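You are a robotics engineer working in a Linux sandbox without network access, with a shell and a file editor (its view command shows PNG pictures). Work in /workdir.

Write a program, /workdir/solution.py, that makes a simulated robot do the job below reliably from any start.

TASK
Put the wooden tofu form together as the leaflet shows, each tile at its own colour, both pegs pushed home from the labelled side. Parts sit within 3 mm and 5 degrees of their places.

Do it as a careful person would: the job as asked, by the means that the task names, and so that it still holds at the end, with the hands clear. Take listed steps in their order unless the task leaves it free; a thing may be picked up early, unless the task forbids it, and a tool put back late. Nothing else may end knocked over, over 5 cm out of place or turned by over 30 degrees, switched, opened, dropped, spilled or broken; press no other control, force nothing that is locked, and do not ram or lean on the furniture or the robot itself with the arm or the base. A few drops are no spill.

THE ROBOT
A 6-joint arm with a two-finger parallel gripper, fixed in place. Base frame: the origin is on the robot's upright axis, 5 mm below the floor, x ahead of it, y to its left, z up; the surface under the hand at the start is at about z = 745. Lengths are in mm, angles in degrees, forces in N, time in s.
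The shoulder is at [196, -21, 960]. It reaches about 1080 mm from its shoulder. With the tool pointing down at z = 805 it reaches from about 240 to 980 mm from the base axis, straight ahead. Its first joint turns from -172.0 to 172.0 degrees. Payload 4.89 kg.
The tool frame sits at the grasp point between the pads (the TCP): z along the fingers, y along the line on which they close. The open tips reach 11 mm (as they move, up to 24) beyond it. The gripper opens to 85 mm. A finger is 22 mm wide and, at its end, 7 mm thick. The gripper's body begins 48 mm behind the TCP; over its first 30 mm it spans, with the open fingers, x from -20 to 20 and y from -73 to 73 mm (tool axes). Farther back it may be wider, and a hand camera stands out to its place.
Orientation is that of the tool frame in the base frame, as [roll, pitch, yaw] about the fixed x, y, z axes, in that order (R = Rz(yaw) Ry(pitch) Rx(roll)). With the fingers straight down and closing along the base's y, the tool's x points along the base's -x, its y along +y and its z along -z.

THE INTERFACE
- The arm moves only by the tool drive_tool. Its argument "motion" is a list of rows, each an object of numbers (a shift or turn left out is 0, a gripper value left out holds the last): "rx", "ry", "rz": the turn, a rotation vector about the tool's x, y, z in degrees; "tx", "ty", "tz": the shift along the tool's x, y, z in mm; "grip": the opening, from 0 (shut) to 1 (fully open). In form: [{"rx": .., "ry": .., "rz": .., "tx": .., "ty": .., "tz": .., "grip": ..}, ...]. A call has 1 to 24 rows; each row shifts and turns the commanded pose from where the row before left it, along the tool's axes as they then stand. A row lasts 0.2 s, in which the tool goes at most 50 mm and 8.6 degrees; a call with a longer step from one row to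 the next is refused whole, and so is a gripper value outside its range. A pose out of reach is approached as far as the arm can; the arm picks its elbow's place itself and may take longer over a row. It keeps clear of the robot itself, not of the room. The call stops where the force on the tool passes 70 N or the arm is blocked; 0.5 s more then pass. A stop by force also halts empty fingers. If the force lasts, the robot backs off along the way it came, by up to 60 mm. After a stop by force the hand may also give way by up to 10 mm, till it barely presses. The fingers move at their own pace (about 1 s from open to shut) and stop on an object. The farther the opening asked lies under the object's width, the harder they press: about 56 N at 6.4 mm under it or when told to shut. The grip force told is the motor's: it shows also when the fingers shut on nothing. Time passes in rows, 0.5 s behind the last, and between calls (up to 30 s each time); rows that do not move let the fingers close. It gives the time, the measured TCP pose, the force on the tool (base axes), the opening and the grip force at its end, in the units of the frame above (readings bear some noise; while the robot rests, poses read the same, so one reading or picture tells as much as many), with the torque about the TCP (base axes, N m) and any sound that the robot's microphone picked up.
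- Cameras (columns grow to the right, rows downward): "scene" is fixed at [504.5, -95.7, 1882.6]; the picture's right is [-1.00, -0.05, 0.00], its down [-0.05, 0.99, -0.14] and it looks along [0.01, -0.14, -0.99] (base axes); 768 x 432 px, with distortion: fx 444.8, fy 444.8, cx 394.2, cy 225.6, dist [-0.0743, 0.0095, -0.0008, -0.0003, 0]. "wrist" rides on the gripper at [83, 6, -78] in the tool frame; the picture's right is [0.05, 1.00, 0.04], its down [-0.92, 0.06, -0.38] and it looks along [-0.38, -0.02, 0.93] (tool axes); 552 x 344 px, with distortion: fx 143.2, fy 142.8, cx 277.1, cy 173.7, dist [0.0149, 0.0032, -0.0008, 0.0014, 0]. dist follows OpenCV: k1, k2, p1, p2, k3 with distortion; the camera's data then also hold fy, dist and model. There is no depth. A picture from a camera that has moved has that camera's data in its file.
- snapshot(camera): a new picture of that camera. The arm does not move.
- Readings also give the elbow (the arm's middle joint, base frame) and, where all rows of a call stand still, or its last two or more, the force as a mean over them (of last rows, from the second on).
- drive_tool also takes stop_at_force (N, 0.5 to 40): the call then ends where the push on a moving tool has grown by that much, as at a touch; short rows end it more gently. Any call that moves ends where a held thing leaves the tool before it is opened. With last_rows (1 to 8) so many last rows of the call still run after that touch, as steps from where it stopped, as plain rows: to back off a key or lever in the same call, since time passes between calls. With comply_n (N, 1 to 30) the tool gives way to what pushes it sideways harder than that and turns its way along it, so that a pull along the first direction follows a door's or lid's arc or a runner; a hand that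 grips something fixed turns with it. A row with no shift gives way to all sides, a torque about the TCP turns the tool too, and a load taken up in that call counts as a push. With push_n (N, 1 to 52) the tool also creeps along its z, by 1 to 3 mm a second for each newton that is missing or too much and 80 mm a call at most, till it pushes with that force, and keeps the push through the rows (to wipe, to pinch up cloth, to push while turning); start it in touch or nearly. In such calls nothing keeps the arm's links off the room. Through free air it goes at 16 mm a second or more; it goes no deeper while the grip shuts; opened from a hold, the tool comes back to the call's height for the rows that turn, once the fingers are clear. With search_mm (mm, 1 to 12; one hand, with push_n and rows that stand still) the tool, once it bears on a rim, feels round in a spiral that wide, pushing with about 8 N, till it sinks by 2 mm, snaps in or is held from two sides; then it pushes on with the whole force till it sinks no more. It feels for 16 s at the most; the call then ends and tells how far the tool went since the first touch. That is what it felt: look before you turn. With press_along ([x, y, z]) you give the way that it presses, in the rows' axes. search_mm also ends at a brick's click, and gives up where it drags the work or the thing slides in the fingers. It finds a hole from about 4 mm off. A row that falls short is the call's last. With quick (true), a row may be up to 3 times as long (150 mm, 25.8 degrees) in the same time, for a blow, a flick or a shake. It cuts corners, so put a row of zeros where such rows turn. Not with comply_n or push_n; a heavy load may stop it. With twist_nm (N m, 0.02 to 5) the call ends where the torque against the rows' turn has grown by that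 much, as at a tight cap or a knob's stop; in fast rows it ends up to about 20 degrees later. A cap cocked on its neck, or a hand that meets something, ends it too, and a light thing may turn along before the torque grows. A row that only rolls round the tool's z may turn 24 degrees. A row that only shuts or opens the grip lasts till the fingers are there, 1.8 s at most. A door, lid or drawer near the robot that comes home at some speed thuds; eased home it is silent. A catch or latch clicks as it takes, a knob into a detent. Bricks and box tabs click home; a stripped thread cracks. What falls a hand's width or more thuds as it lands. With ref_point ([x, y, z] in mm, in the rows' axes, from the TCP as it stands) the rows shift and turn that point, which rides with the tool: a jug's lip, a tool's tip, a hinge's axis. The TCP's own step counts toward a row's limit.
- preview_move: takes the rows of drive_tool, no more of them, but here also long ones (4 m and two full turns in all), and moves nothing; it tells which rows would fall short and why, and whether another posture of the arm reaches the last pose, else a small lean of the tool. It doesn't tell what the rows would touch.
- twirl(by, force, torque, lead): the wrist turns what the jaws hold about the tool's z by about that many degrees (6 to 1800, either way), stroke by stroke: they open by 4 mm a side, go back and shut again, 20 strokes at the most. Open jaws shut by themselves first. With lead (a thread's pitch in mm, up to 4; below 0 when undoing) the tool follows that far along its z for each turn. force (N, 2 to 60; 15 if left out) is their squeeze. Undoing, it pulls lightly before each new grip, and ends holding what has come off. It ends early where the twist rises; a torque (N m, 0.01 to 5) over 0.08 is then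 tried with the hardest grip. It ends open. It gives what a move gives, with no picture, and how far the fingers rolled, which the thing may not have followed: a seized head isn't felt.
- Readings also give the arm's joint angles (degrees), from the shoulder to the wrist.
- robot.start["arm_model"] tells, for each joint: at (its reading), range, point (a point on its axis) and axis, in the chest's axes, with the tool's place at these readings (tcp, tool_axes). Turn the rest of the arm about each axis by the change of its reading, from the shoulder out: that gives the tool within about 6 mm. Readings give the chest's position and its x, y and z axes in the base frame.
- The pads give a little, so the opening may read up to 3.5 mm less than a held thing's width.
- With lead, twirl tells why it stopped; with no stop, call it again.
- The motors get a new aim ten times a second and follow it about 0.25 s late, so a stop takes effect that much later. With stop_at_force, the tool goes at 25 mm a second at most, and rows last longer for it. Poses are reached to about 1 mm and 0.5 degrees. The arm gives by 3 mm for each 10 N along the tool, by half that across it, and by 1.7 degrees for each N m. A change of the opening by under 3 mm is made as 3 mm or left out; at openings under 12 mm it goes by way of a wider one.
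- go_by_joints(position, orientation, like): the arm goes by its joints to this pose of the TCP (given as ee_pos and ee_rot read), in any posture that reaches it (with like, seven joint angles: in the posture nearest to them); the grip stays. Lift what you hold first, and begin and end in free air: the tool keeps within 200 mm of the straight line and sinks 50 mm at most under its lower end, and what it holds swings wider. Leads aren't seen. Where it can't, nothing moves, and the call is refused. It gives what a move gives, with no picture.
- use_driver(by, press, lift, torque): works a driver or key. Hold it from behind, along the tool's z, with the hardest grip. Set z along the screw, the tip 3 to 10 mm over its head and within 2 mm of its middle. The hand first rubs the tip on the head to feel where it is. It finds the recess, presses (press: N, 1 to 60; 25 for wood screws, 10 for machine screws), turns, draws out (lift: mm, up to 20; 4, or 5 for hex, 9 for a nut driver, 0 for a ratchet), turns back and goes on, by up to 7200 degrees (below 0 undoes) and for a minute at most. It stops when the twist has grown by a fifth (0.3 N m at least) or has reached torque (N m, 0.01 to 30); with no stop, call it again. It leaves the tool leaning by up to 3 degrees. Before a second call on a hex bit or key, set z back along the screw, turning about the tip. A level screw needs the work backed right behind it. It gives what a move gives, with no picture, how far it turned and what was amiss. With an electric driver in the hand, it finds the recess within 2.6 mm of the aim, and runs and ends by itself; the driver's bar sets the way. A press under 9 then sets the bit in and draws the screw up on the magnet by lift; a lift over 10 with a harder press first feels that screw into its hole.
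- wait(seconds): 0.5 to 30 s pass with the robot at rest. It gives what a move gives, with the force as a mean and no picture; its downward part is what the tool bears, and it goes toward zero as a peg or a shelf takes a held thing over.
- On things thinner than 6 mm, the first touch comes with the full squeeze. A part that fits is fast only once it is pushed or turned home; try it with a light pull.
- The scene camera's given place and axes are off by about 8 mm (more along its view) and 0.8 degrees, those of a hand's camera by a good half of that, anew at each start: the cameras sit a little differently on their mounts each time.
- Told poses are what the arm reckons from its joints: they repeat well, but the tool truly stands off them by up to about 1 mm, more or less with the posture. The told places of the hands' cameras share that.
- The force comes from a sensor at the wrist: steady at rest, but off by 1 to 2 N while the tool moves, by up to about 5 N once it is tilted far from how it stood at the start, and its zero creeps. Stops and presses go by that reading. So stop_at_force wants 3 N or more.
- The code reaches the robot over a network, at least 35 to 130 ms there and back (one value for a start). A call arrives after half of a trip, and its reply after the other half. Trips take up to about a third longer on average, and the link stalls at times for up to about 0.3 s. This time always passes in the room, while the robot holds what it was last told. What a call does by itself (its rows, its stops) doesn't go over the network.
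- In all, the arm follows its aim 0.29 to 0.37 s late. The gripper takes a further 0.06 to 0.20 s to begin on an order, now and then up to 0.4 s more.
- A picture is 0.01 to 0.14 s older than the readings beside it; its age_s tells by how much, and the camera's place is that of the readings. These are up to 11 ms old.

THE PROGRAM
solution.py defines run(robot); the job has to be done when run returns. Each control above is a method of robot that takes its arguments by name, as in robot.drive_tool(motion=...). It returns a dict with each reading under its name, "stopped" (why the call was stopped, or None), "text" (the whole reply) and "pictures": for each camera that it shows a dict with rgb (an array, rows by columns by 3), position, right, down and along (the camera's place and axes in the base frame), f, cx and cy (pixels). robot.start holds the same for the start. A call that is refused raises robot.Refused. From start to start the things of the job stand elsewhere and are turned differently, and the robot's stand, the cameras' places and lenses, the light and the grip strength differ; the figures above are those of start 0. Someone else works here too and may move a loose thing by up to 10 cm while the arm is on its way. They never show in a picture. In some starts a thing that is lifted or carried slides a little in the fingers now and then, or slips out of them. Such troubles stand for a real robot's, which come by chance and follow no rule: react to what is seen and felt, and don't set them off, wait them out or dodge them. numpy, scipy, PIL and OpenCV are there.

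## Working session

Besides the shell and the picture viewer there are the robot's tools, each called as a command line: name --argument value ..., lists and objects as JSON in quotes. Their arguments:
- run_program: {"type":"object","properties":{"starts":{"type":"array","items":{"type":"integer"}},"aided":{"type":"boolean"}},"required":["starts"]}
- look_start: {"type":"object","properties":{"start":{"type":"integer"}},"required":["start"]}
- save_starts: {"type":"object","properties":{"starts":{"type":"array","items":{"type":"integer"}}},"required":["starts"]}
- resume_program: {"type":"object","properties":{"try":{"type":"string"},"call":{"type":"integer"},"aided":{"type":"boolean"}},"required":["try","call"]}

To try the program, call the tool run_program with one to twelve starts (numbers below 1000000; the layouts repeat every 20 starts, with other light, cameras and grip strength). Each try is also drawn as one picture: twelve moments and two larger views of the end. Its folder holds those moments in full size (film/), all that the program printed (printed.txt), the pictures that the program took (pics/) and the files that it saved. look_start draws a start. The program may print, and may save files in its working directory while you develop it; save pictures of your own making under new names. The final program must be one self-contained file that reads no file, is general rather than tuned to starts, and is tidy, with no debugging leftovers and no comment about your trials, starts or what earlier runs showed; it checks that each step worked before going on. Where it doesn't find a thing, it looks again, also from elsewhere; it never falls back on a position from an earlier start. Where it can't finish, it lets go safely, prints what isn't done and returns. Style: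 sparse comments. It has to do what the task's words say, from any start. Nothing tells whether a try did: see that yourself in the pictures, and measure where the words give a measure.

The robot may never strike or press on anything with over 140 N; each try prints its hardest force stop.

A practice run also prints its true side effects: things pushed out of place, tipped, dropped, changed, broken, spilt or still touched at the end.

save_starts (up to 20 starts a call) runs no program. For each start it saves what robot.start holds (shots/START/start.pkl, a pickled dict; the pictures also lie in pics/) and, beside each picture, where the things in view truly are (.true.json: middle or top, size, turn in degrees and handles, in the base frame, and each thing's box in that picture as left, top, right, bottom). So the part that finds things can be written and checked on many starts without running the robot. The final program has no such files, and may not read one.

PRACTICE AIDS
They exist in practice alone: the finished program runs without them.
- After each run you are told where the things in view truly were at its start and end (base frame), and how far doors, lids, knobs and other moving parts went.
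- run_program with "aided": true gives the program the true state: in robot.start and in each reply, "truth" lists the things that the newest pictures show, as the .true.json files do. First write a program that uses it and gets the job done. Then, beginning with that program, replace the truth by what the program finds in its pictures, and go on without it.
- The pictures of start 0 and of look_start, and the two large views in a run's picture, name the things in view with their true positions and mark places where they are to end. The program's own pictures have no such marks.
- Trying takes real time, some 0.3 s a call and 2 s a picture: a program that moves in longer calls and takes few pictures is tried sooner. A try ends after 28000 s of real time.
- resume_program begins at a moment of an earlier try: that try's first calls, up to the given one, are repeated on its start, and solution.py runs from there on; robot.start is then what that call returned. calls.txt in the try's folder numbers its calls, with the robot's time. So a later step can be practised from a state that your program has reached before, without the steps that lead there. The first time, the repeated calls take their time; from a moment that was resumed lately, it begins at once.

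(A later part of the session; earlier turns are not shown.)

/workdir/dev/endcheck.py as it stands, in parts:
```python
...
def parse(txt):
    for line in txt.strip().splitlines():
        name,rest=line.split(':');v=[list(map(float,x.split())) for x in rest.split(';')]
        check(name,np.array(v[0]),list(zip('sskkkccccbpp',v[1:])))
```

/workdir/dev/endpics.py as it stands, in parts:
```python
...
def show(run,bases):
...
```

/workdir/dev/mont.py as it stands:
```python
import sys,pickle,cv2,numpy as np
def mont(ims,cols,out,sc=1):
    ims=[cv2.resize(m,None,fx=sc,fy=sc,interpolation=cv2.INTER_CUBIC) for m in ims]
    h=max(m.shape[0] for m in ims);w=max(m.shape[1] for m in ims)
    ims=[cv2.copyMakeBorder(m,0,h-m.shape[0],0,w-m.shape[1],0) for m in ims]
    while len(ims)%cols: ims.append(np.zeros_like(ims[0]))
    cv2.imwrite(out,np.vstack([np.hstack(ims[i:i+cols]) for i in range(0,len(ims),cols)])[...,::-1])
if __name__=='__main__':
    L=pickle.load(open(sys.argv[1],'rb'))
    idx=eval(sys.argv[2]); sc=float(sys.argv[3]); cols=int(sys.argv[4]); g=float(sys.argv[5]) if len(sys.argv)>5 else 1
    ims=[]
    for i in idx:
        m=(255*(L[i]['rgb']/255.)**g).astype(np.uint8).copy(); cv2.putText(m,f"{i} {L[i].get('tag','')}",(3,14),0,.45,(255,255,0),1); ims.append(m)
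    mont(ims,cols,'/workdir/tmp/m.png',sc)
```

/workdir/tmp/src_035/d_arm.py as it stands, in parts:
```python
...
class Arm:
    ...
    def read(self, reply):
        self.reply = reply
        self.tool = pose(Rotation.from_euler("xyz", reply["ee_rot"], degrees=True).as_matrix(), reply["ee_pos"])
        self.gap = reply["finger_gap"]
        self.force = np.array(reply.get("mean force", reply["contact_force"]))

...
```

run_program --starts '[300,301,302,303,304,305,306,307,308,309]'

```text
start 300: the program ran to its end; ended at 1196 s after 751 calls; force stops 0; side effects: none; picture: runs/035_start300/film.png
truly, at the start (base frame, mm): mould base middle [625.0, -291.0, 813.0], turned -141.0 degrees; mould side middle [917.0, -118.0, 779.0], turned 42.0 degrees; mould side middle [890.0, -82.0, 779.0], turned 50.0 degrees; green pattern tile middle [192.0, -476.0, 762.0], turned 160.0 degrees; press block middle [596.0, -520.0, 775.0], turned 121.0 degrees; yellow pattern tile middle [367.0, -349.0, 768.0], turned -87.0 degrees; press block middle [349.0, -462.0, 783.0], turned 152.0 degrees; red pattern tile middle [280.0, -379.0, 759.0], turned -155.0 degrees; press block middle [284.0, -548.0, 783.0], turned -144.0 degrees; cross board middle [474.0, -529.0, 776.0], turned 36.0 degrees; cross board middle [446.0, -465.0, 776.0], turned 38.0 degrees; cross board middle [377.0, -599.0, 776.0], turned 42.0 degrees; cross board middle [324.0, -575.0, 776.0], turned 42.0 degrees; press bar middle [847.0, -31.0, 761.0], turned 54.0 degrees; locking peg middle [833.0, 149.0, 754.0], turned 172.0 degrees; locking peg middle [736.0, 31.0, 754.0], turned 157.0 degrees
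truly, at the end (base frame, mm): mould base middle [630.0, -298.0, 813.0], turned -141.0 degrees; mould side middle [610.0, -273.0, 792.0], turned 39.0 degrees; mould side middle [650.0, -322.0, 792.0], turned 39.0 degrees; press block middle [680.0, -258.0, 808.0], turned 39.0 degrees; press block middle [630.0, -297.0, 808.0], turned 39.0 degrees; press block middle [581.0, -337.0, 808.0], turned 129.0 degrees; cross board middle [606.0, -318.0, 795.0], turned -51.0 degrees; cross board middle [655.0, -278.0, 795.0], turned -51.0 degrees; cross board middle [704.0, -238.0, 795.0], turned -51.0 degrees; cross board middle [557.0, -357.0, 795.0], turned -51.0 degrees; press bar middle [630.0, -298.0, 847.0], turned 39.0 degrees; locking peg middle [735.0, -214.0, 865.0], turned -141.0 degrees; locking peg middle [527.0, -384.0, 866.0], turned -141.0 degrees; mould leaflet middle [821.0, -588.0, 877.0], turned -155.0 degrees; mould bar board middle [858.0, -51.0, 755.0], turned -138.0 degrees
The tofu form is put together.

start 301: the program ran to its end; ended at 1201 s after 748 calls; force stops 0; side effects: none; picture: runs/035_start301/film.png
truly, at the start (base frame, mm): mould base middle [487.0, -431.0, 807.0], turned -44.0 degrees; mould side middle [338.0, -632.0, 777.0], turned 50.0 degrees; mould side middle [303.0, -602.0, 777.0], turned 50.0 degrees; green pattern tile middle [122.0, -542.0, 752.0], turned -157.0 degrees; press block middle [429.0, -653.0, 773.0], turned -143.0 degrees; yellow pattern tile middle [760.0, 2.0, 767.0], turned 9.0 degrees; press block middle [735.0, -78.0, 781.0], turned -118.0 degrees; red pattern tile middle [197.0, -424.0, 752.0], turned 67.0 degrees; press block middle [659.0, -126.0, 781.0], turned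 -83.0 degrees; cross board middle [842.0, -126.0, 774.0], turned 39.0 degrees; cross board middle [816.0, -94.0, 774.0], turned 64.0 degrees; cross board middle [741.0, -208.0, 774.0], turned 39.0 degrees; cross board middle [715.0, -176.0, 774.0], turned 39.0 degrees; press bar middle [245.0, -564.0, 761.0], turned 59.0 degrees; locking peg middle [690.0, 44.0, 755.0], turned -86.0 degrees; locking peg middle [555.0, -159.0, 755.0], turned -57.0 degrees
truly, at the end (base frame, mm): mould base middle [491.0, -426.0, 807.0], turned -43.0 degrees; mould side middle [472.0, -446.0, 788.0], turned 137.0 degrees; mould side middle [510.0, -405.0, 788.0], turned 137.0 degrees; press block middle [451.0, -388.0, 803.0], turned -43.0 degrees; press block middle [492.0, -426.0, 803.0], turned -43.0 degrees; press block middle [532.0, -464.0, 803.0], turned 47.0 degrees; cross board middle [512.0, -445.0, 791.0], turned -133.0 degrees; cross board middle [430.0, -369.0, 791.0], turned -133.0 degrees; cross board middle [471.0, -407.0, 791.0], turned -133.0 degrees; cross board middle [552.0, -483.0, 791.0], turned -133.0 degrees; press bar middle [492.0, -426.0, 837.0], turned 137.0 degrees; locking peg middle [579.0, -505.0, 853.0], turned -43.0 degrees; locking peg middle [405.0, -344.0, 854.0], turned -43.0 degrees; mould bar board middle [278.0, -581.0, 756.0], turned -130.0 degrees; mould leaflet middle [736.0, -631.0, 879.0], turned -126.0 degrees
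The tofu form is put together.

start 302: the program ran to its end; ended at 1267 s after 801 calls; force stops 0; side effects: none; picture: runs/035_start302/film.png
truly, at the start (base frame, mm): mould base middle [713.0, -309.0, 805.0], turned -139.0 degrees; mould side middle [973.0, -70.0, 771.0], turned 52.0 degrees; mould side middle [907.0, -32.0, 771.0], turned 47.0 degrees; green pattern tile middle [275.0, -545.0, 749.0], turned 99.0 degrees; press block middle [368.0, -362.0, 767.0], turned 31.0 degrees; yellow pattern tile middle [469.0, -347.0, 756.0], turned -120.0 degrees; press block middle [445.0, -503.0, 775.0], turned -81.0 degrees; red pattern tile middle [392.0, -446.0, 760.0], turned -133.0 degrees; press block middle [389.0, -577.0, 775.0], turned 124.0 degrees; cross board middle [578.0, -519.0, 768.0], turned -134.0 degrees; cross board middle [544.0, -487.0, 768.0], turned 47.0 degrees; cross board middle [478.0, -627.0, 768.0], turned 47.0 degrees; cross board middle [443.0, -595.0, 768.0], turned 47.0 degrees; press bar middle [905.0, 23.0, 753.0], turned 48.0 degrees; locking peg middle [907.0, 157.0, 754.0], turned 114.0 degrees; locking peg middle [786.0, -2.0, 754.0], turned 45.0 degrees
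truly, at the end (base frame, mm): mould base middle [713.0, -309.0, 805.0], turned -139.0 degrees; mould side middle [692.0, -286.0, 784.0], turned -139.0 degrees; mould side middle [734.0, -333.0, 784.0], turned 41.0 degrees; press block middle [760.0, -267.0, 800.0], turned -48.0 degrees; press block middle [666.0, -350.0, 800.0], turned -139.0 degrees; press block middle [713.0, -310.0, 800.0], turned 41.0 degrees; cross board middle [689.0, -330.0, 787.0], turned 131.0 degrees; cross board middle [736.0, -289.0, 787.0], turned -49.0 degrees; cross board middle [784.0, -247.0, 787.0], turned -49.0 degrees; cross board middle [642.0, -372.0, 787.0], turned 131.0 degrees; press bar middle [714.0, -309.0, 839.0], turned 41.0 degrees; locking peg middle [613.0, -400.0, 857.0], turned -139.0 degrees; locking peg middle [815.0, -222.0, 858.0], turned -139.0 degrees; mould leaflet middle [939.0, -532.0, 869.0], turned -148.0 degrees; mould bar board middle [903.0, -15.0, 747.0], turned -128.0 degrees
press block: it slipped out of the fingers
The tofu form is put together.

start 303: the program ran to its end; ended at 1319 s after 805 calls; force stops 0; side effects: none; picture: runs/035_start303/film.png
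truly, at the start (base frame, mm): mould base middle [676.0, -311.0, 802.0], turned -140.0 degrees; mould side middle [853.0, -41.0, 770.0], turned 44.0 degrees; mould side middle [819.0, -6.0, 770.0], turned 44.0 degrees; green pattern tile middle [253.0, -490.0, 744.0], turned 106.0 degrees; press block middle [474.0, -313.0, 766.0], turned -121.0 degrees; yellow pattern tile middle [412.0, -277.0, 744.0], turned 49.0 degrees; press block middle [424.0, -515.0, 774.0], turned 121.0 degrees; red pattern tile middle [321.0, -407.0, 744.0], turned -45.0 degrees; press block middle [375.0, -564.0, 774.0], turned -38.0 degrees; cross board middle [544.0, -522.0, 768.0], turned 32.0 degrees; cross board middle [504.0, -506.0, 768.0], turned 45.0 degrees; cross board middle [438.0, -632.0, 768.0], turned 45.0 degrees; cross board middle [429.0, -600.0, 768.0], turned 36.0 degrees; press bar middle [814.0, 73.0, 754.0], turned -150.0 degrees; locking peg middle [765.0, 139.0, 755.0], turned 33.0 degrees; locking peg middle [604.0, -93.0, 747.0], turned 152.0 degrees
truly, at the end (base frame, mm): mould base middle [675.0, -311.0, 802.0], turned -138.0 degrees; mould side middle [695.0, -333.0, 782.0], turned 41.0 degrees; mould side middle [656.0, -290.0, 782.0], turned 42.0 degrees; press block middle [720.0, -273.0, 797.0], turned 132.0 degrees; press block middle [676.0, -310.0, 797.0], turned 42.0 degrees; press block middle [633.0, -350.0, 797.0], turned -139.0 degrees; cross board middle [698.0, -292.0, 785.0], turned -48.0 degrees; cross board middle [654.0, -331.0, 785.0], turned -48.0 degrees; cross board middle [741.0, -254.0, 785.0], turned 132.0 degrees; cross board middle [610.0, -369.0, 785.0], turned -48.0 degrees; press bar middle [675.0, -311.0, 833.0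], turned -139.0 degrees; locking peg middle [769.0, -230.0, 850.0], turned -138.0 degrees; locking peg middle [584.0, -395.0, 850.0], turned -138.0 degrees; mould leaflet middle [873.0, -517.0, 871.0], turned -135.0 degrees; mould tile board middle [422.0, -519.0, 748.0], turned -135.0 degrees
green tile: the fingers met something beside it
The tofu form is put together.

start 304: the program ran to its end; ended at 1249 s after 796 calls; force stops 0; side effects: none; picture: runs/035_start304/film.png
truly, at the start (base frame, mm): mould base middle [605.0, -369.0, 812.0], turned -112.0 degrees; mould side middle [813.0, -111.0, 781.0], turned 48.0 degrees; mould side middle [777.0, -79.0, 781.0], turned 48.0 degrees; green pattern tile middle [105.0, -534.0, 755.0], turned 40.0 degrees; press block middle [479.0, -593.0, 777.0], turned -151.0 degrees; yellow pattern tile middle [308.0, -401.0, 770.0], turned 163.0 degrees; press block middle [314.0, -522.0, 784.0], turned 141.0 degrees; red pattern tile middle [241.0, -374.0, 755.0], turned 153.0 degrees; press block middle [243.0, -590.0, 784.0], turned 108.0 degrees; cross board middle [425.0, -548.0, 778.0], turned 52.0 degrees; cross board middle [403.0, -512.0, 778.0], turned 48.0 degrees; cross board middle [344.0, -642.0, 778.0], turned 48.0 degrees; cross board middle [311.0, -612.0, 778.0], turned 48.0 degrees; press bar middle [708.0, -29.0, 764.0], turned -124.0 degrees; locking peg middle [675.0, 74.0, 757.0], turned 173.0 degrees; locking peg middle [476.0, -189.0, 757.0], turned -126.0 degrees
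truly, at the end (base frame, mm): mould base middle [615.0, -372.0, 812.0], turned -112.0 degrees; mould side middle [642.0, -383.0, 792.0], turned -112.0 degrees; mould side middle [588.0, -361.0, 792.0], turned -112.0 degrees; press block middle [638.0, -318.0, 807.0], turned -22.0 degrees; press block middle [592.0, -426.0, 807.0], turned -112.0 degrees; press block middle [616.0, -371.0, 807.0], turned -112.0 degrees; cross board middle [626.0, -345.0, 795.0], turned 158.0 degrees; cross board middle [604.0, -399.0, 795.0], turned 158.0 degrees; cross board middle [582.0, -453.0, 795.0], turned -22.0 degrees; cross board middle [648.0, -291.0, 795.0], turned -22.0 degrees; press bar middle [615.0, -372.0, 843.0], turned 68.0 degrees; locking peg middle [664.0, -258.0, 861.0], turned -112.0 degrees; locking peg middle [569.0, -487.0, 860.0], turned -113.0 degrees; mould leaflet middle [775.0, -558.0, 881.0], turned -142.0 degrees; mould bar board middle [752.0, -56.0, 758.0], turned -132.0 degrees
press block: it is no longer where it was
The tofu form is put together.

start 305: the program ran to its end; ended at 1267 s after 793 calls; force stops 0; side effects: none; picture: runs/035_start305/film.png
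truly, at the start (base frame, mm): mould base middle [630.0, -126.0, 815.0], turned -12.0 degrees; mould side middle [803.0, 153.0, 781.0], turned -121.0 degrees; mould side middle [770.0, 166.0, 781.0], turned 59.0 degrees; green pattern tile middle [218.0, -345.0, 753.0], turned 56.0 degrees; press block middle [347.0, -547.0, 777.0], turned 164.0 degrees; yellow pattern tile middle [328.0, -157.0, 753.0], turned 76.0 degrees; press block middle [377.0, -356.0, 785.0], turned 172.0 degrees; red pattern tile middle [275.0, -250.0, 753.0], turned -43.0 degrees; press block middle [343.0, -423.0, 785.0], turned -21.0 degrees; cross board middle [520.0, -344.0, 778.0], turned 60.0 degrees; cross board middle [480.0, -321.0, 778.0], turned 61.0 degrees; cross board middle [448.0, -470.0, 778.0], turned 60.0 degrees; cross board middle [408.0, -447.0, 778.0], turned 60.0 degrees; press bar middle [699.0, 198.0, 764.0], turned 60.0 degrees; locking peg middle [727.0, 346.0, 765.0], turned -179.0 degrees; locking peg middle [576.0, 228.0, 757.0], turned 136.0 degrees
truly, at the end (base frame, mm): mould base middle [631.0, -118.0, 815.0], turned -11.0 degrees; mould side middle [637.0, -87.0, 794.0], turned 169.0 degrees; mould side middle [624.0, -148.0, 794.0], turned 169.0 degrees; press block middle [570.0, -105.0, 810.0], turned -12.0 degrees; press block middle [631.0, -117.0, 810.0], turned 78.0 degrees; press block middle [692.0, -129.0, 810.0], turned 169.0 degrees; cross board middle [600.0, -111.0, 797.0], turned -101.0 degrees; cross board middle [540.0, -98.0, 797.0], turned -101.0 degrees; cross board middle [661.0, -123.0, 797.0], turned -101.0 degrees; cross board middle [722.0, -135.0, 797.0], turned -101.0 degrees; press bar middle [631.0, -118.0, 848.0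], turned 168.0 degrees; locking peg middle [501.0, -90.0, 866.0], turned -11.0 degrees; locking peg middle [761.0, -142.0, 866.0], turned -11.0 degrees; mould tile board middle [399.0, -358.0, 758.0], turned -120.0 degrees; mould leaflet middle [900.0, -296.0, 880.0], turned -132.0 degrees
cross board: it slipped out of the fingers
The tofu form is put together.

start 306: the program ran to its end; ended at 1180 s after 748 calls; force stops 0; side effects: none; picture: runs/035_start306/film.png
truly, at the start (base frame, mm): mould base middle [743.0, -113.0, 798.0], turned -32.0 degrees; mould side middle [958.0, 105.0, 768.0], turned 62.0 degrees; mould side middle [916.0, 128.0, 768.0], turned 62.0 degrees; green pattern tile middle [448.0, -450.0, 757.0], turned -119.0 degrees; press block middle [405.0, -356.0, 764.0], turned -130.0 degrees; yellow pattern tile middle [547.0, -173.0, 742.0], turned 60.0 degrees; press block middle [571.0, -376.0, 771.0], turned -47.0 degrees; red pattern tile middle [484.0, -250.0, 742.0], turned -177.0 degrees; press block middle [512.0, -470.0, 771.0], turned 135.0 degrees; cross board middle [670.0, -402.0, 765.0], turned 61.0 degrees; cross board middle [640.0, -368.0, 765.0], turned 61.0 degrees; cross board middle [604.0, -520.0, 765.0], turned 61.0 degrees; cross board middle [566.0, -499.0, 765.0], turned 61.0 degrees; press bar middle [865.0, 155.0, 751.0], turned -126.0 degrees; locking peg middle [847.0, 263.0, 752.0], turned -79.0 degrees; locking peg middle [746.0, 185.0, 744.0], turned 144.0 degrees
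truly, at the end (base frame, mm): mould base middle [747.0, -106.0, 798.0], turned -31.0 degrees; mould side middle [732.0, -131.0, 779.0], turned 149.0 degrees; mould side middle [762.0, -81.0, 779.0], turned -31.0 degrees; press block middle [698.0, -76.0, 794.0], turned 149.0 degrees; press block middle [797.0, -135.0, 794.0], turned -121.0 degrees; press block middle [747.0, -106.0, 794.0], turned 59.0 degrees; cross board middle [822.0, -151.0, 782.0], turned 60.0 degrees; cross board middle [772.0, -121.0, 782.0], turned -120.0 degrees; cross board middle [722.0, -91.0, 782.0], turned -121.0 degrees; cross board middle [673.0, -61.0, 782.0], turned 59.0 degrees; press bar middle [748.0, -106.0, 830.0], turned 149.0 degrees; locking peg middle [854.0, -168.0, 847.0], turned -31.0 degrees; locking peg middle [642.0, -41.0, 847.0], turned -31.0 degrees; mould bar board middle [885.0, 145.0, 745.0], turned -118.0 degrees; mould leaflet middle [1060.0, -311.0, 868.0], turned -123.0 degrees
The tofu form is put together.

start 307: the program ran to its end; ended at 1643 s after 1194 calls; force stops 0; side effects: none; picture: runs/035_start307/film.png
truly, at the start (base frame, mm): mould base middle [487.0, -411.0, 807.0], turned 130.0 degrees; mould side middle [751.0, -275.0, 773.0], turned 35.0 degrees; mould side middle [720.0, -231.0, 773.0], turned 35.0 degrees; green pattern tile middle [28.0, -544.0, 749.0], turned -90.0 degrees; press block middle [467.0, -672.0, 768.0], turned -141.0 degrees; yellow pattern tile middle [109.0, -457.0, 744.0], turned 17.0 degrees; press block middle [186.0, -594.0, 777.0], turned 172.0 degrees; red pattern tile middle [140.0, -535.0, 761.0], turned -148.0 degrees; press block middle [82.0, -635.0, 777.0], turned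 10.0 degrees; cross board middle [301.0, -655.0, 770.0], turned 32.0 degrees; cross board middle [276.0, -615.0, 770.0], turned -172.0 degrees; cross board middle [176.0, -733.0, 770.0], turned 32.0 degrees; cross board middle [176.0, -700.0, 770.0], turned 30.0 degrees; press bar middle [684.0, -179.0, 755.0], turned -158.0 degrees; locking peg middle [761.0, -37.0, 756.0], turned 37.0 degrees; locking peg middle [622.0, -138.0, 756.0], turned -71.0 degrees
truly, at the end (base frame, mm): mould base middle [486.0, -412.0, 807.0], turned 129.0 degrees; mould side middle [462.0, -432.0, 785.0], turned -51.0 degrees; mould side middle [511.0, -392.0, 785.0], turned -51.0 degrees; press block middle [526.0, -461.0, 802.0], turned -141.0 degrees; press block middle [446.0, -363.0, 802.0], turned 129.0 degrees; press block middle [486.0, -413.0, 802.0], turned 40.0 degrees; cross board middle [426.0, -338.0, 789.0], turned 40.0 degrees; cross board middle [507.0, -436.0, 789.0], turned 40.0 degrees; cross board middle [466.0, -388.0, 789.0], turned 40.0 degrees; cross board middle [546.0, -485.0, 789.0], turned -141.0 degrees; press bar middle [486.0, -413.0, 841.0], turned 129.0 degrees; locking peg middle [570.0, -518.0, 859.0], turned 129.0 degrees; locking peg middle [399.0, -309.0, 859.0], turned 129.0 degrees; mould leaflet middle [641.0, -756.0, 871.0], turned -146.0 degrees; mould tile board middle [186.0, -609.0, 749.0], turned -148.0 degrees
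green tile: the fingers met something beside it
green tile: the fingers met something beside it
green tile: the fingers met something beside it
green tile: the fingers met something beside it
yellow tile: it is no longer where it was
cross board: it slipped out of the fingers
The tofu form is put together.

start 308: the program ran to its end; ended at 1238 s after 757 calls; force stops 0; side effects: none; picture: runs/035_start308/film.png
truly, at the start (base frame, mm): mould base middle [505.0, -424.0, 801.0], turned -154.0 degrees; mould side middle [780.0, -274.0, 771.0], turned 30.0 degrees; mould side middle [757.0, -233.0, 771.0], turned 30.0 degrees; green pattern tile middle [10.0, -612.0, 746.0], turned 64.0 degrees; press block middle [383.0, -288.0, 767.0], turned -76.0 degrees; yellow pattern tile middle [230.0, -485.0, 761.0], turned 16.0 degrees; press block middle [181.0, -601.0, 775.0], turned 150.0 degrees; red pattern tile middle [102.0, -460.0, 746.0], turned -164.0 degrees; press block middle [112.0, -643.0, 775.0], turned 42.0 degrees; cross board middle [287.0, -615.0, 768.0], turned 39.0 degrees; cross board middle [274.0, -595.0, 768.0], turned 36.0 degrees; cross board middle [192.0, -706.0, 768.0], turned 36.0 degrees; cross board middle [168.0, -672.0, 768.0], turned 36.0 degrees; press bar middle [736.0, -205.0, 755.0], turned 30.0 degrees; locking peg middle [642.0, -93.0, 749.0], turned -14.0 degrees; locking peg middle [652.0, -163.0, 756.0], turned -31.0 degrees
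truly, at the end (base frame, mm): mould base middle [507.0, -430.0, 801.0], turned -152.0 degrees; mould side middle [521.0, -454.0, 782.0], turned 28.0 degrees; mould side middle [494.0, -405.0, 782.0], turned 28.0 degrees; press block middle [558.0, -403.0, 797.0], turned -152.0 degrees; press block middle [457.0, -456.0, 797.0], turned 28.0 degrees; press block middle [507.0, -429.0, 797.0], turned -62.0 degrees; cross board middle [582.0, -390.0, 785.0], turned 118.0 degrees; cross board middle [433.0, -469.0, 785.0], turned -62.0 degrees; cross board middle [532.0, -416.0, 785.0], turned -62.0 degrees; cross board middle [482.0, -443.0, 785.0], turned -62.0 degrees; press bar middle [507.0, -430.0, 831.0], turned -152.0 degrees; locking peg middle [403.0, -488.0, 848.0], turned -152.0 degrees; locking peg middle [614.0, -375.0, 848.0], turned -152.0 degrees; mould leaflet middle [594.0, -747.0, 873.0], turned -136.0 degrees; mould bar board middle [740.0, -205.0, 750.0], turned -150.0 degrees
press bar: the fingers met something beside it
The tofu form is put together.

start 309: the program ran to its end; ended at 1335 s after 818 calls; force stops 0; side effects: none; picture: runs/035_start309/film.png
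truly, at the start (base frame, mm): mould base middle [675.0, -335.0, 806.0], turned -135.0 degrees; mould side middle [921.0, -125.0, 775.0], turned 45.0 degrees; mould side middle [899.0, -105.0, 775.0], turned 44.0 degrees; green pattern tile middle [179.0, -528.0, 749.0], turned 64.0 degrees; press block middle [693.0, -514.0, 771.0], turned 32.0 degrees; yellow pattern tile middle [366.0, -349.0, 749.0], turned 172.0 degrees; press block middle [434.0, -482.0, 779.0], turned -169.0 degrees; red pattern tile middle [301.0, -411.0, 749.0], turned 9.0 degrees; press block middle [321.0, -549.0, 779.0], turned 31.0 degrees; cross board middle [523.0, -546.0, 772.0], turned 39.0 degrees; cross board middle [495.0, -512.0, 772.0], turned 39.0 degrees; cross board middle [411.0, -638.0, 772.0], turned 40.0 degrees; cross board middle [390.0, -598.0, 772.0], turned 39.0 degrees; press bar middle [872.0, -68.0, 759.0], turned 47.0 degrees; locking peg middle [866.0, 12.0, 760.0], turned -39.0 degrees; locking peg middle [635.0, -112.0, 752.0], turned 55.0 degrees
truly, at the end (base frame, mm): mould base middle [678.0, -338.0, 806.0], turned -136.0 degrees; mould side middle [658.0, -318.0, 787.0], turned 44.0 degrees; mould side middle [699.0, -359.0, 787.0], turned -136.0 degrees; press block middle [721.0, -298.0, 802.0], turned -46.0 degrees; press block middle [679.0, -338.0, 802.0], turned 134.0 degrees; press block middle [637.0, -379.0, 802.0], turned -46.0 degrees; cross board middle [616.0, -399.0, 790.0], turned 134.0 degrees; cross board middle [699.0, -318.0, 790.0], turned -46.0 degrees; cross board middle [741.0, -277.0, 790.0], turned -46.0 degrees; cross board middle [657.0, -358.0, 790.0], turned -46.0 degrees; press bar middle [678.0, -339.0, 838.0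], turned 44.0 degrees; locking peg middle [769.0, -253.0, 855.0], turned -136.0 degrees; locking peg middle [590.0, -426.0, 855.0], turned -136.0 degrees; mould leaflet middle [832.0, -647.0, 876.0], turned -142.0 degrees; mould bar board middle [875.0, -80.0, 753.0], turned -136.0 degrees; mould tile board middle [412.0, -518.0, 753.0], turned -141.0 degrees
locking peg: it is no longer where it was
The tofu form is put together.
```

```bash
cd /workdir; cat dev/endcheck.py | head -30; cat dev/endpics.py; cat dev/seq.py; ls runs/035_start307
```

```text
import numpy as np
def check(name,base,rows):
    a=np.radians(base[3]);R=np.array([[np.cos(a),np.sin(a),0],[-np.sin(a),np.cos(a),0],[0,0,1]])
    seats={'s':[(0,y,45) for y in(30,-30)],'c':[(x,0,48) for x in(-90,-30,30,90)],'k':[(x,0,61) for x in(-60,0,60)],'b':[(0,0,98)],'p':[(x,2,115.5) for x in(-128,128)]}
    P=[];Q=[];Yw=[]
    for k,r in rows:
        p=R@(np.array(r[:3])-base[:3]);q=min((np.array(q)-[0,0,65] for q in seats[k]),key=lambda q:np.linalg.norm(p-q));P.append(p);Q.append(q)
        Yw.append(abs((r[3]-base[3]+180)%360-180) if k=='p' else abs((r[3]-base[3]+45)%90-45))
    P=np.array(P);Q=np.array(Q);s=(P*Q).sum()/(Q*Q).sum();e=np.linalg.norm(P-s*Q,axis=1)
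    print(name,len(rows),'scale %.3f'%s,'worst %.1f mm (%s), yaw %d'%(e.max(),rows[e.argmax()][0],max(Yw)))
def parse(txt):
    for line in txt.strip().splitlines():
        name,rest=line.split(':');v=[list(map(float,x.split())) for x in rest.split(';')]
        check(name,np.array(v[0]),list(zip('sskkkccccbpp',v[1:])))
exec(open('/workdir/dev/ld.py').read().split("if __name__")[0])
import json
def show(run,bases):
    tiles=[];ends=[]
    for s,(x,y,z,yaw,sc) in bases.items():
        P=sorted(glob.glob(f'/workdir/runs/{run}_start{s}/pics/*_wrist.png'),key=lambda p:int(os.path.basename(p).split('_')[0]))
        lens=Lens();V=[View(dict(json.load(open(p[:-3]+'json')),rgb=cv2.imread(p)[...,::-1]),lens) for p in P];lens.learn(V[1:24])
        T=shift([x,y,z-65*sc])@turn(Z*yaw)
        gx,gy=np.meshgrid(np.arange(-100,100,.5),np.arange(45,-85,-.5))
        G=apply(T,np.stack([gx,gy,gx*0+32],-1)*sc);best=[]
        for v in V[30:]:
            o=sample(v.image,v.project(G),cv2.INTER_CUBIC);c=lens.classify(o)
            best.append((min(c[k][40:140,30+120*i:130+120*i].mean() for i,k in enumerate(TILE_COLOURS)),o))
        o=max(best,key=lambda b:b[0])[1]
        f=lambda o:np.clip(255*(o.clip(0)/lens.white*.6)**.8,0,255).astype(np.uint8).copy()
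        o=f(o);cv2.putText(o,str(s),(3,18),0,.6,(255,255,255),2);tiles.append(o)
        for v in (V[-4],V[-2]):
            px=v.project(apply(T,np.array([[a,b,c] for a in(-150,150) for b in(-70,70) for c in(0,130)])*sc)).clip(0,v.size-1).astype(int);lo,hi=px.min(0),px.max(0)
            o=f(v.image[lo[1]:hi[1],lo[0]:hi[0]]);k=min(310/o.shape[0],320/o.shape[1]);o=cv2.resize(o,None,fx=k,fy=k,interpolation=cv2.INTER_CUBIC);cv2.putText(o,str(s),(3,18),0,.6,(255,255,0),2);ends.append(o)
    mont(tiles,4,'/workdir/tmp/o.png');mont(ends,6,'/workdir/tmp/m.png')
import sys,glob,cv2,numpy as np,os
sys.path.insert(0,'/workdir/dev')
from mont import mont
run='/workdir/runs/'+sys.argv[1];a,b=map(float,sys.argv[2:4]);W=int(sys.argv[4]) if len(sys.argv)>4 else 240
T=[float(l.split()[1]) for l in open(run+'/calls.txt') if 'snapshot' in l]
P=sorted(glob.glob(run+'/pics/*_wrist.png'),key=lambda p:int(os.path.basename(p).split('_')[0]))[1:]
ims=[]
for i,(p,t) in enumerate(zip(P,T)):
    if a<t<b:
        m=cv2.imread(p)[...,::-1];m=cv2.resize(m,(W,W*5//8),interpolation=cv2.INTER_AREA);m=(255*(m/255.)**.7).astype(np.uint8).copy();cv2.putText(m,f'{i} {t:.0f}s',(3,14),0,.45,(255,255,0),1);ims.append(m)
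print(len(P),len(T),len(ims));mont(ims,1920//W,'/workdir/tmp/o.png')
calls.txt
film
film.png
pics
printed.txt
solution.py
```

```bash
cd /workdir && python3 - <<'E'
exec(open('dev/endcheck.py').read())
parse('''
300:630 -298 813 -141;610 -273 792 39;650 -322 792 39;680 -258 808 39;630 -297 808 39;581 -337 808 129;606 -318 795 -51;655 -278 795 -51;704 -238 795 -51;557 -357 795 -51;630 -298 847 39;735 -214 865 -141;527 -384 866 -141
301:491 -426 807 -43;472 -446 788 137;510 -405 788 137;451 -388 803 -43;492 -426 803 -43;532 -464 803 47;512 -445 791 -133;430 -369 791 -133;471 -407 791 -133;552 -483 791 -133;492 -426 837 137;579 -505 853 -43;405 -344 854 -43
302:713 -309 805 -139;692 -286 784 -139;734 -333 784 41;760 -267 800 -48;666 -350 800 -139;713 -310 800 41;689 -330 787 131;736 -289 787 -49;784 -247 787 -49;642 -372 787 131;714 -309 839 41;613 -400 857 -139;815 -222 858 -139
303:675 -311 802 -138;695 -333 782 41;656 -290 782 42;720 -273 797 132;676 -310 797 42;633 -350 797 -139;698 -292 785 -48;654 -331 785 -48;741 -254 785 132;610 -369 785 -48;675 -311 833 -139;769 -230 850 -138;584 -395 850 -138
304:615 -372 812 -112;642 -383 792 -112;588 -361 792 -112;638 -318 807 -22;592 -426 807 -112;616 -371 807 -112;626 -345 795 158;604 -399 795 158;582 -453 795 -22;648 -291 795 -22;615 -372 843 68;664 -258 861 -112;569 -487 860 -113
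305:631 -118 815 -11;637 -87 794 169;624 -148 794 169;570 -105 810 -12;631 -117 810 78;692 -129 810 169;600 -111 797 -101;540 -98 797 -101;661 -123 797 -101;722 -135 797 -101;631 -118 848 168;501 -90 866 -11;761 -142 866 -11
306:747 -106 798 -31;732 -131 779 149;762 -81 779 -31;698 -76 794 149;797 -135 794 -121;747 -106 794 59;822 -151 782 60;772 -121 782 -120;722 -91 782 -121;673 -61 782 59;748 -106 830 149;854 -168 847 -31;642 -41 847 -31
307:486 -412 807 129;462 -432 785 -51;511 -392 785 -51;526 -461 802 -141;446 -363 802 129;486 -413 802 40;426 -338 789 40;507 -436 789 40;466 -388 789 40;546 -485 789 -141;486 -413 841 129;570 -518 859 129;399 -309 859 129
308:507 -430 801 -152;521 -454 782 28;494 -405 782 28;558 -403 797 -152;457 -456 797 28;507 -429 797 -62;582 -390 785 118;433 -469 785 -62;532 -416 785 -62;482 -443 785 -62;507 -430 831 -152;403 -488 848 -152;614 -375 848 -152
309:678 -338 806 -136;658 -318 787 44;699 -359 787 -136;721 -298 802 -46;679 -338 802 134;637 -379 802 -46;616 -399 790 134;699 -318 790 -46;741 -277 790 -46;657 -358 790 -46;678 -339 838 44;769 -253 855 -136;590 -426 855 -136
''')
exec(open('dev/endpics.py').read())
show('035',{300:(625,-291,813,-141,1.05),301:(487,-431,807,-44,.93),302:(713,-309,805,-139,1.045),303:(676,-311,802,-140,.97),304:(605,-369,812,-112,.97),305:(630,-126,815,-12,1.035),306:(743,-113,798,-32,.965),307:(487,-411,807,130,1.055),308:(505,-424,801,-154,.935),309:(675,-335,806,-135,.97)})
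E
```

```text
300 12 scale 1.050 worst 1.7 mm (p), yaw 0
301 12 scale 0.927 worst 1.2 mm (b), yaw 0
302 12 scale 1.049 worst 1.6 mm (p), yaw 1
303 12 scale 0.968 worst 2.3 mm (k), yaw 1
304 12 scale 0.970 worst 1.9 mm (p), yaw 1
305 12 scale 1.033 worst 2.3 mm (c), yaw 1
306 12 scale 0.965 worst 1.0 mm (b), yaw 1
307 12 scale 1.053 worst 1.4 mm (p), yaw 1
308 12 scale 0.937 worst 1.5 mm (k), yaw 0
309 12 scale 0.971 worst 1.2 mm (k), yaw 0
```

View /workdir/tmp/o.png

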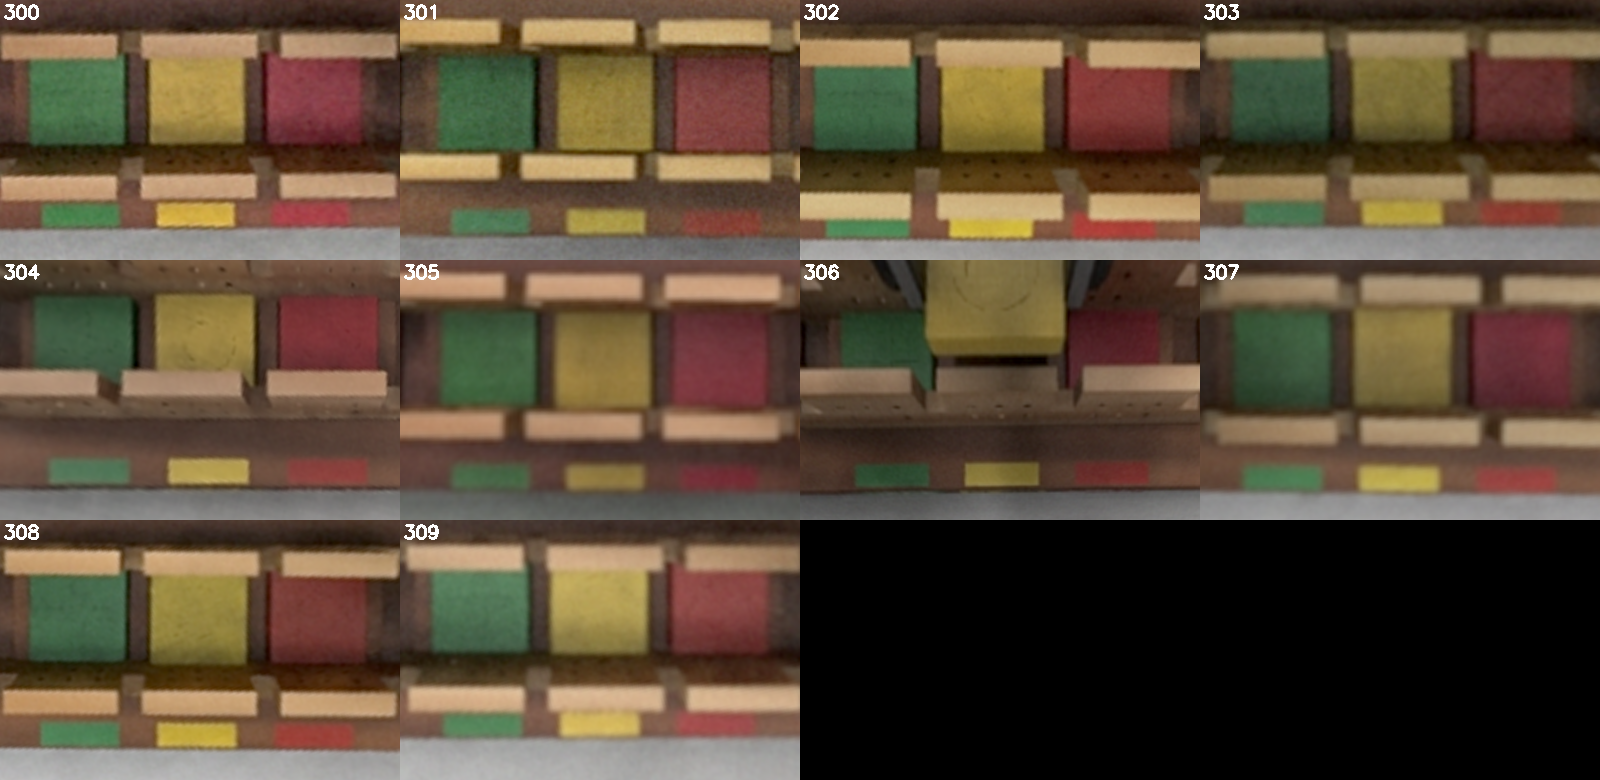

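View /workdir/tmp/m.png

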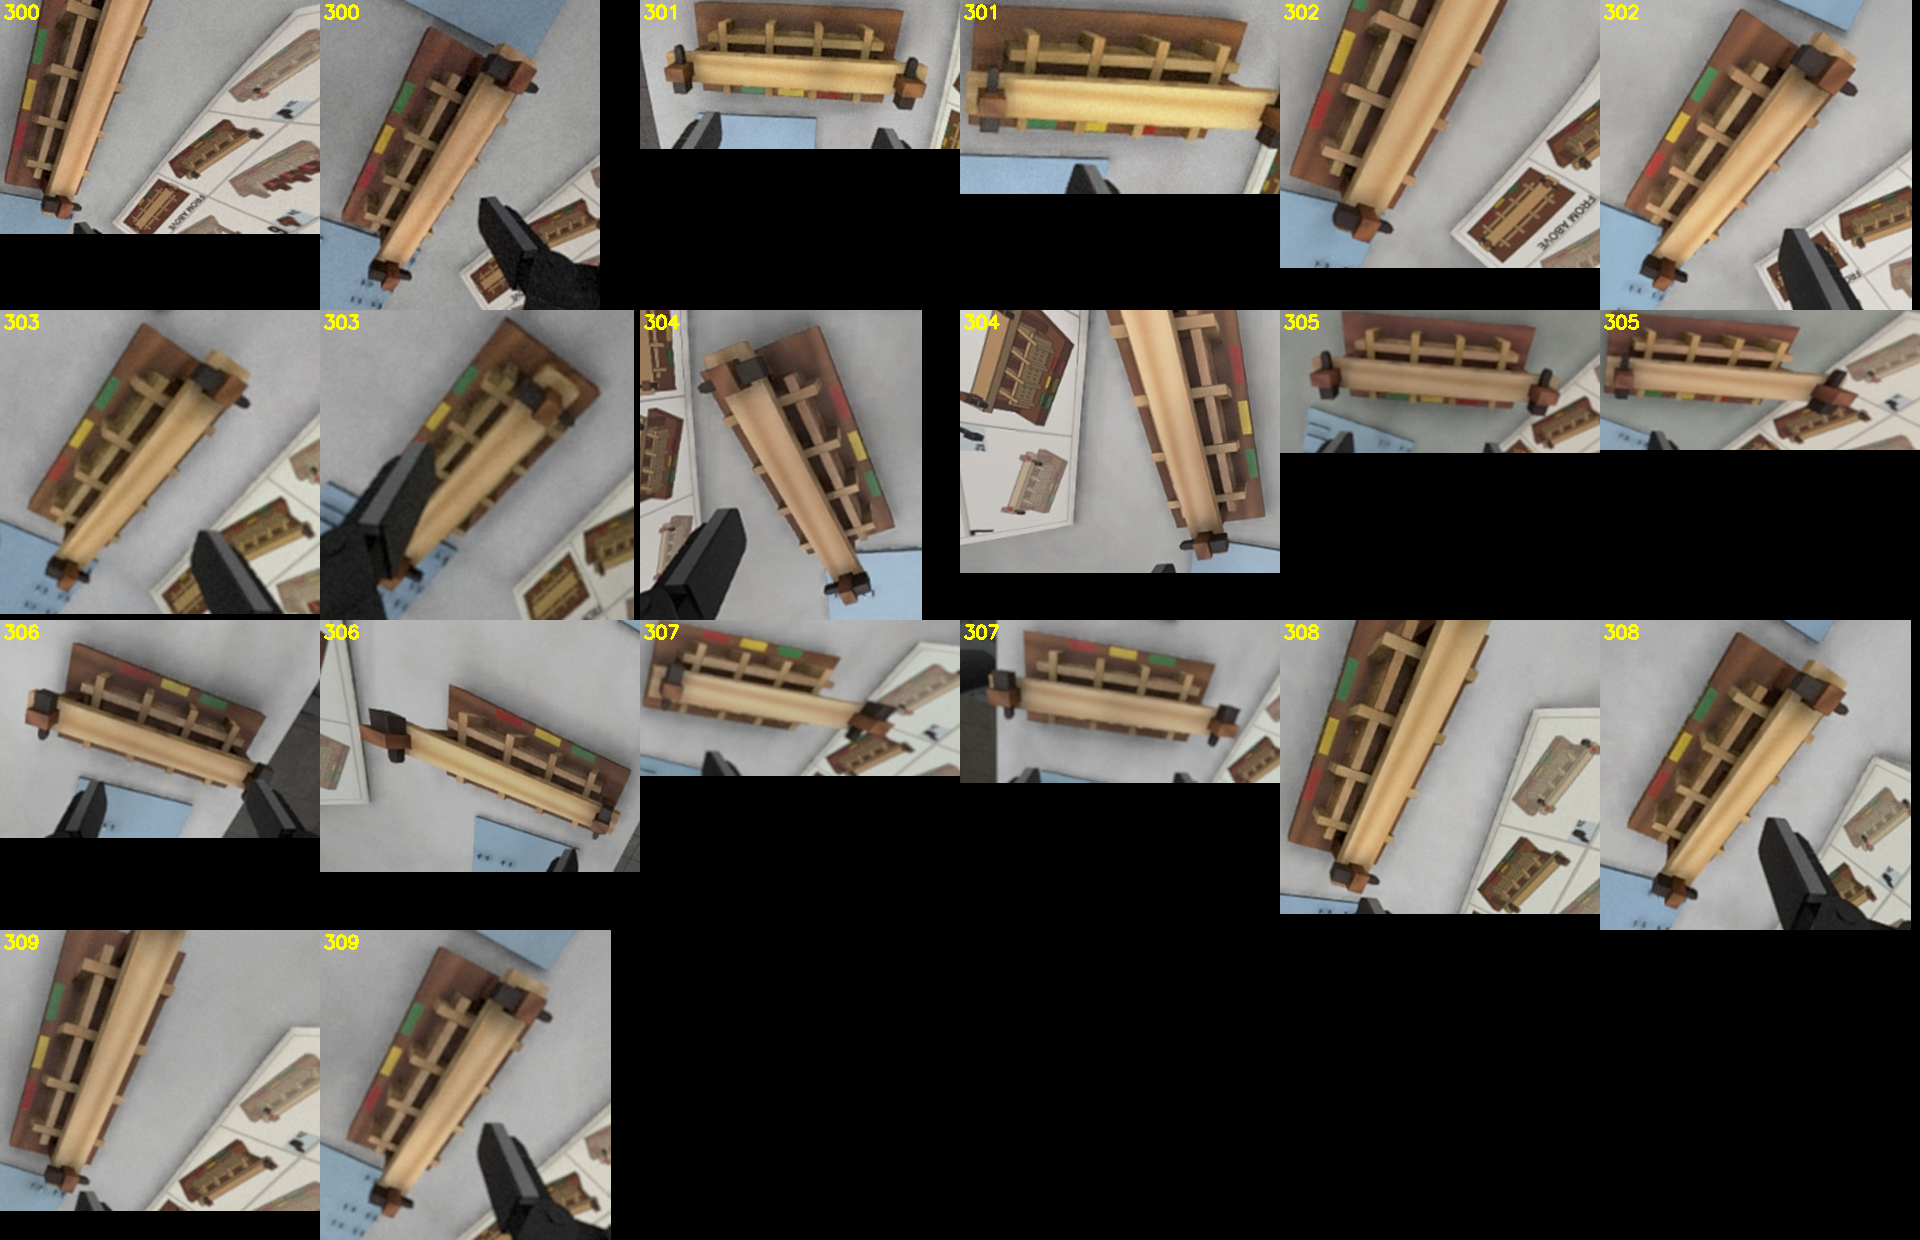

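```bash
cd /workdir; cmp solution.py tmp/solution_035.py && echo same
```

```text
same
```

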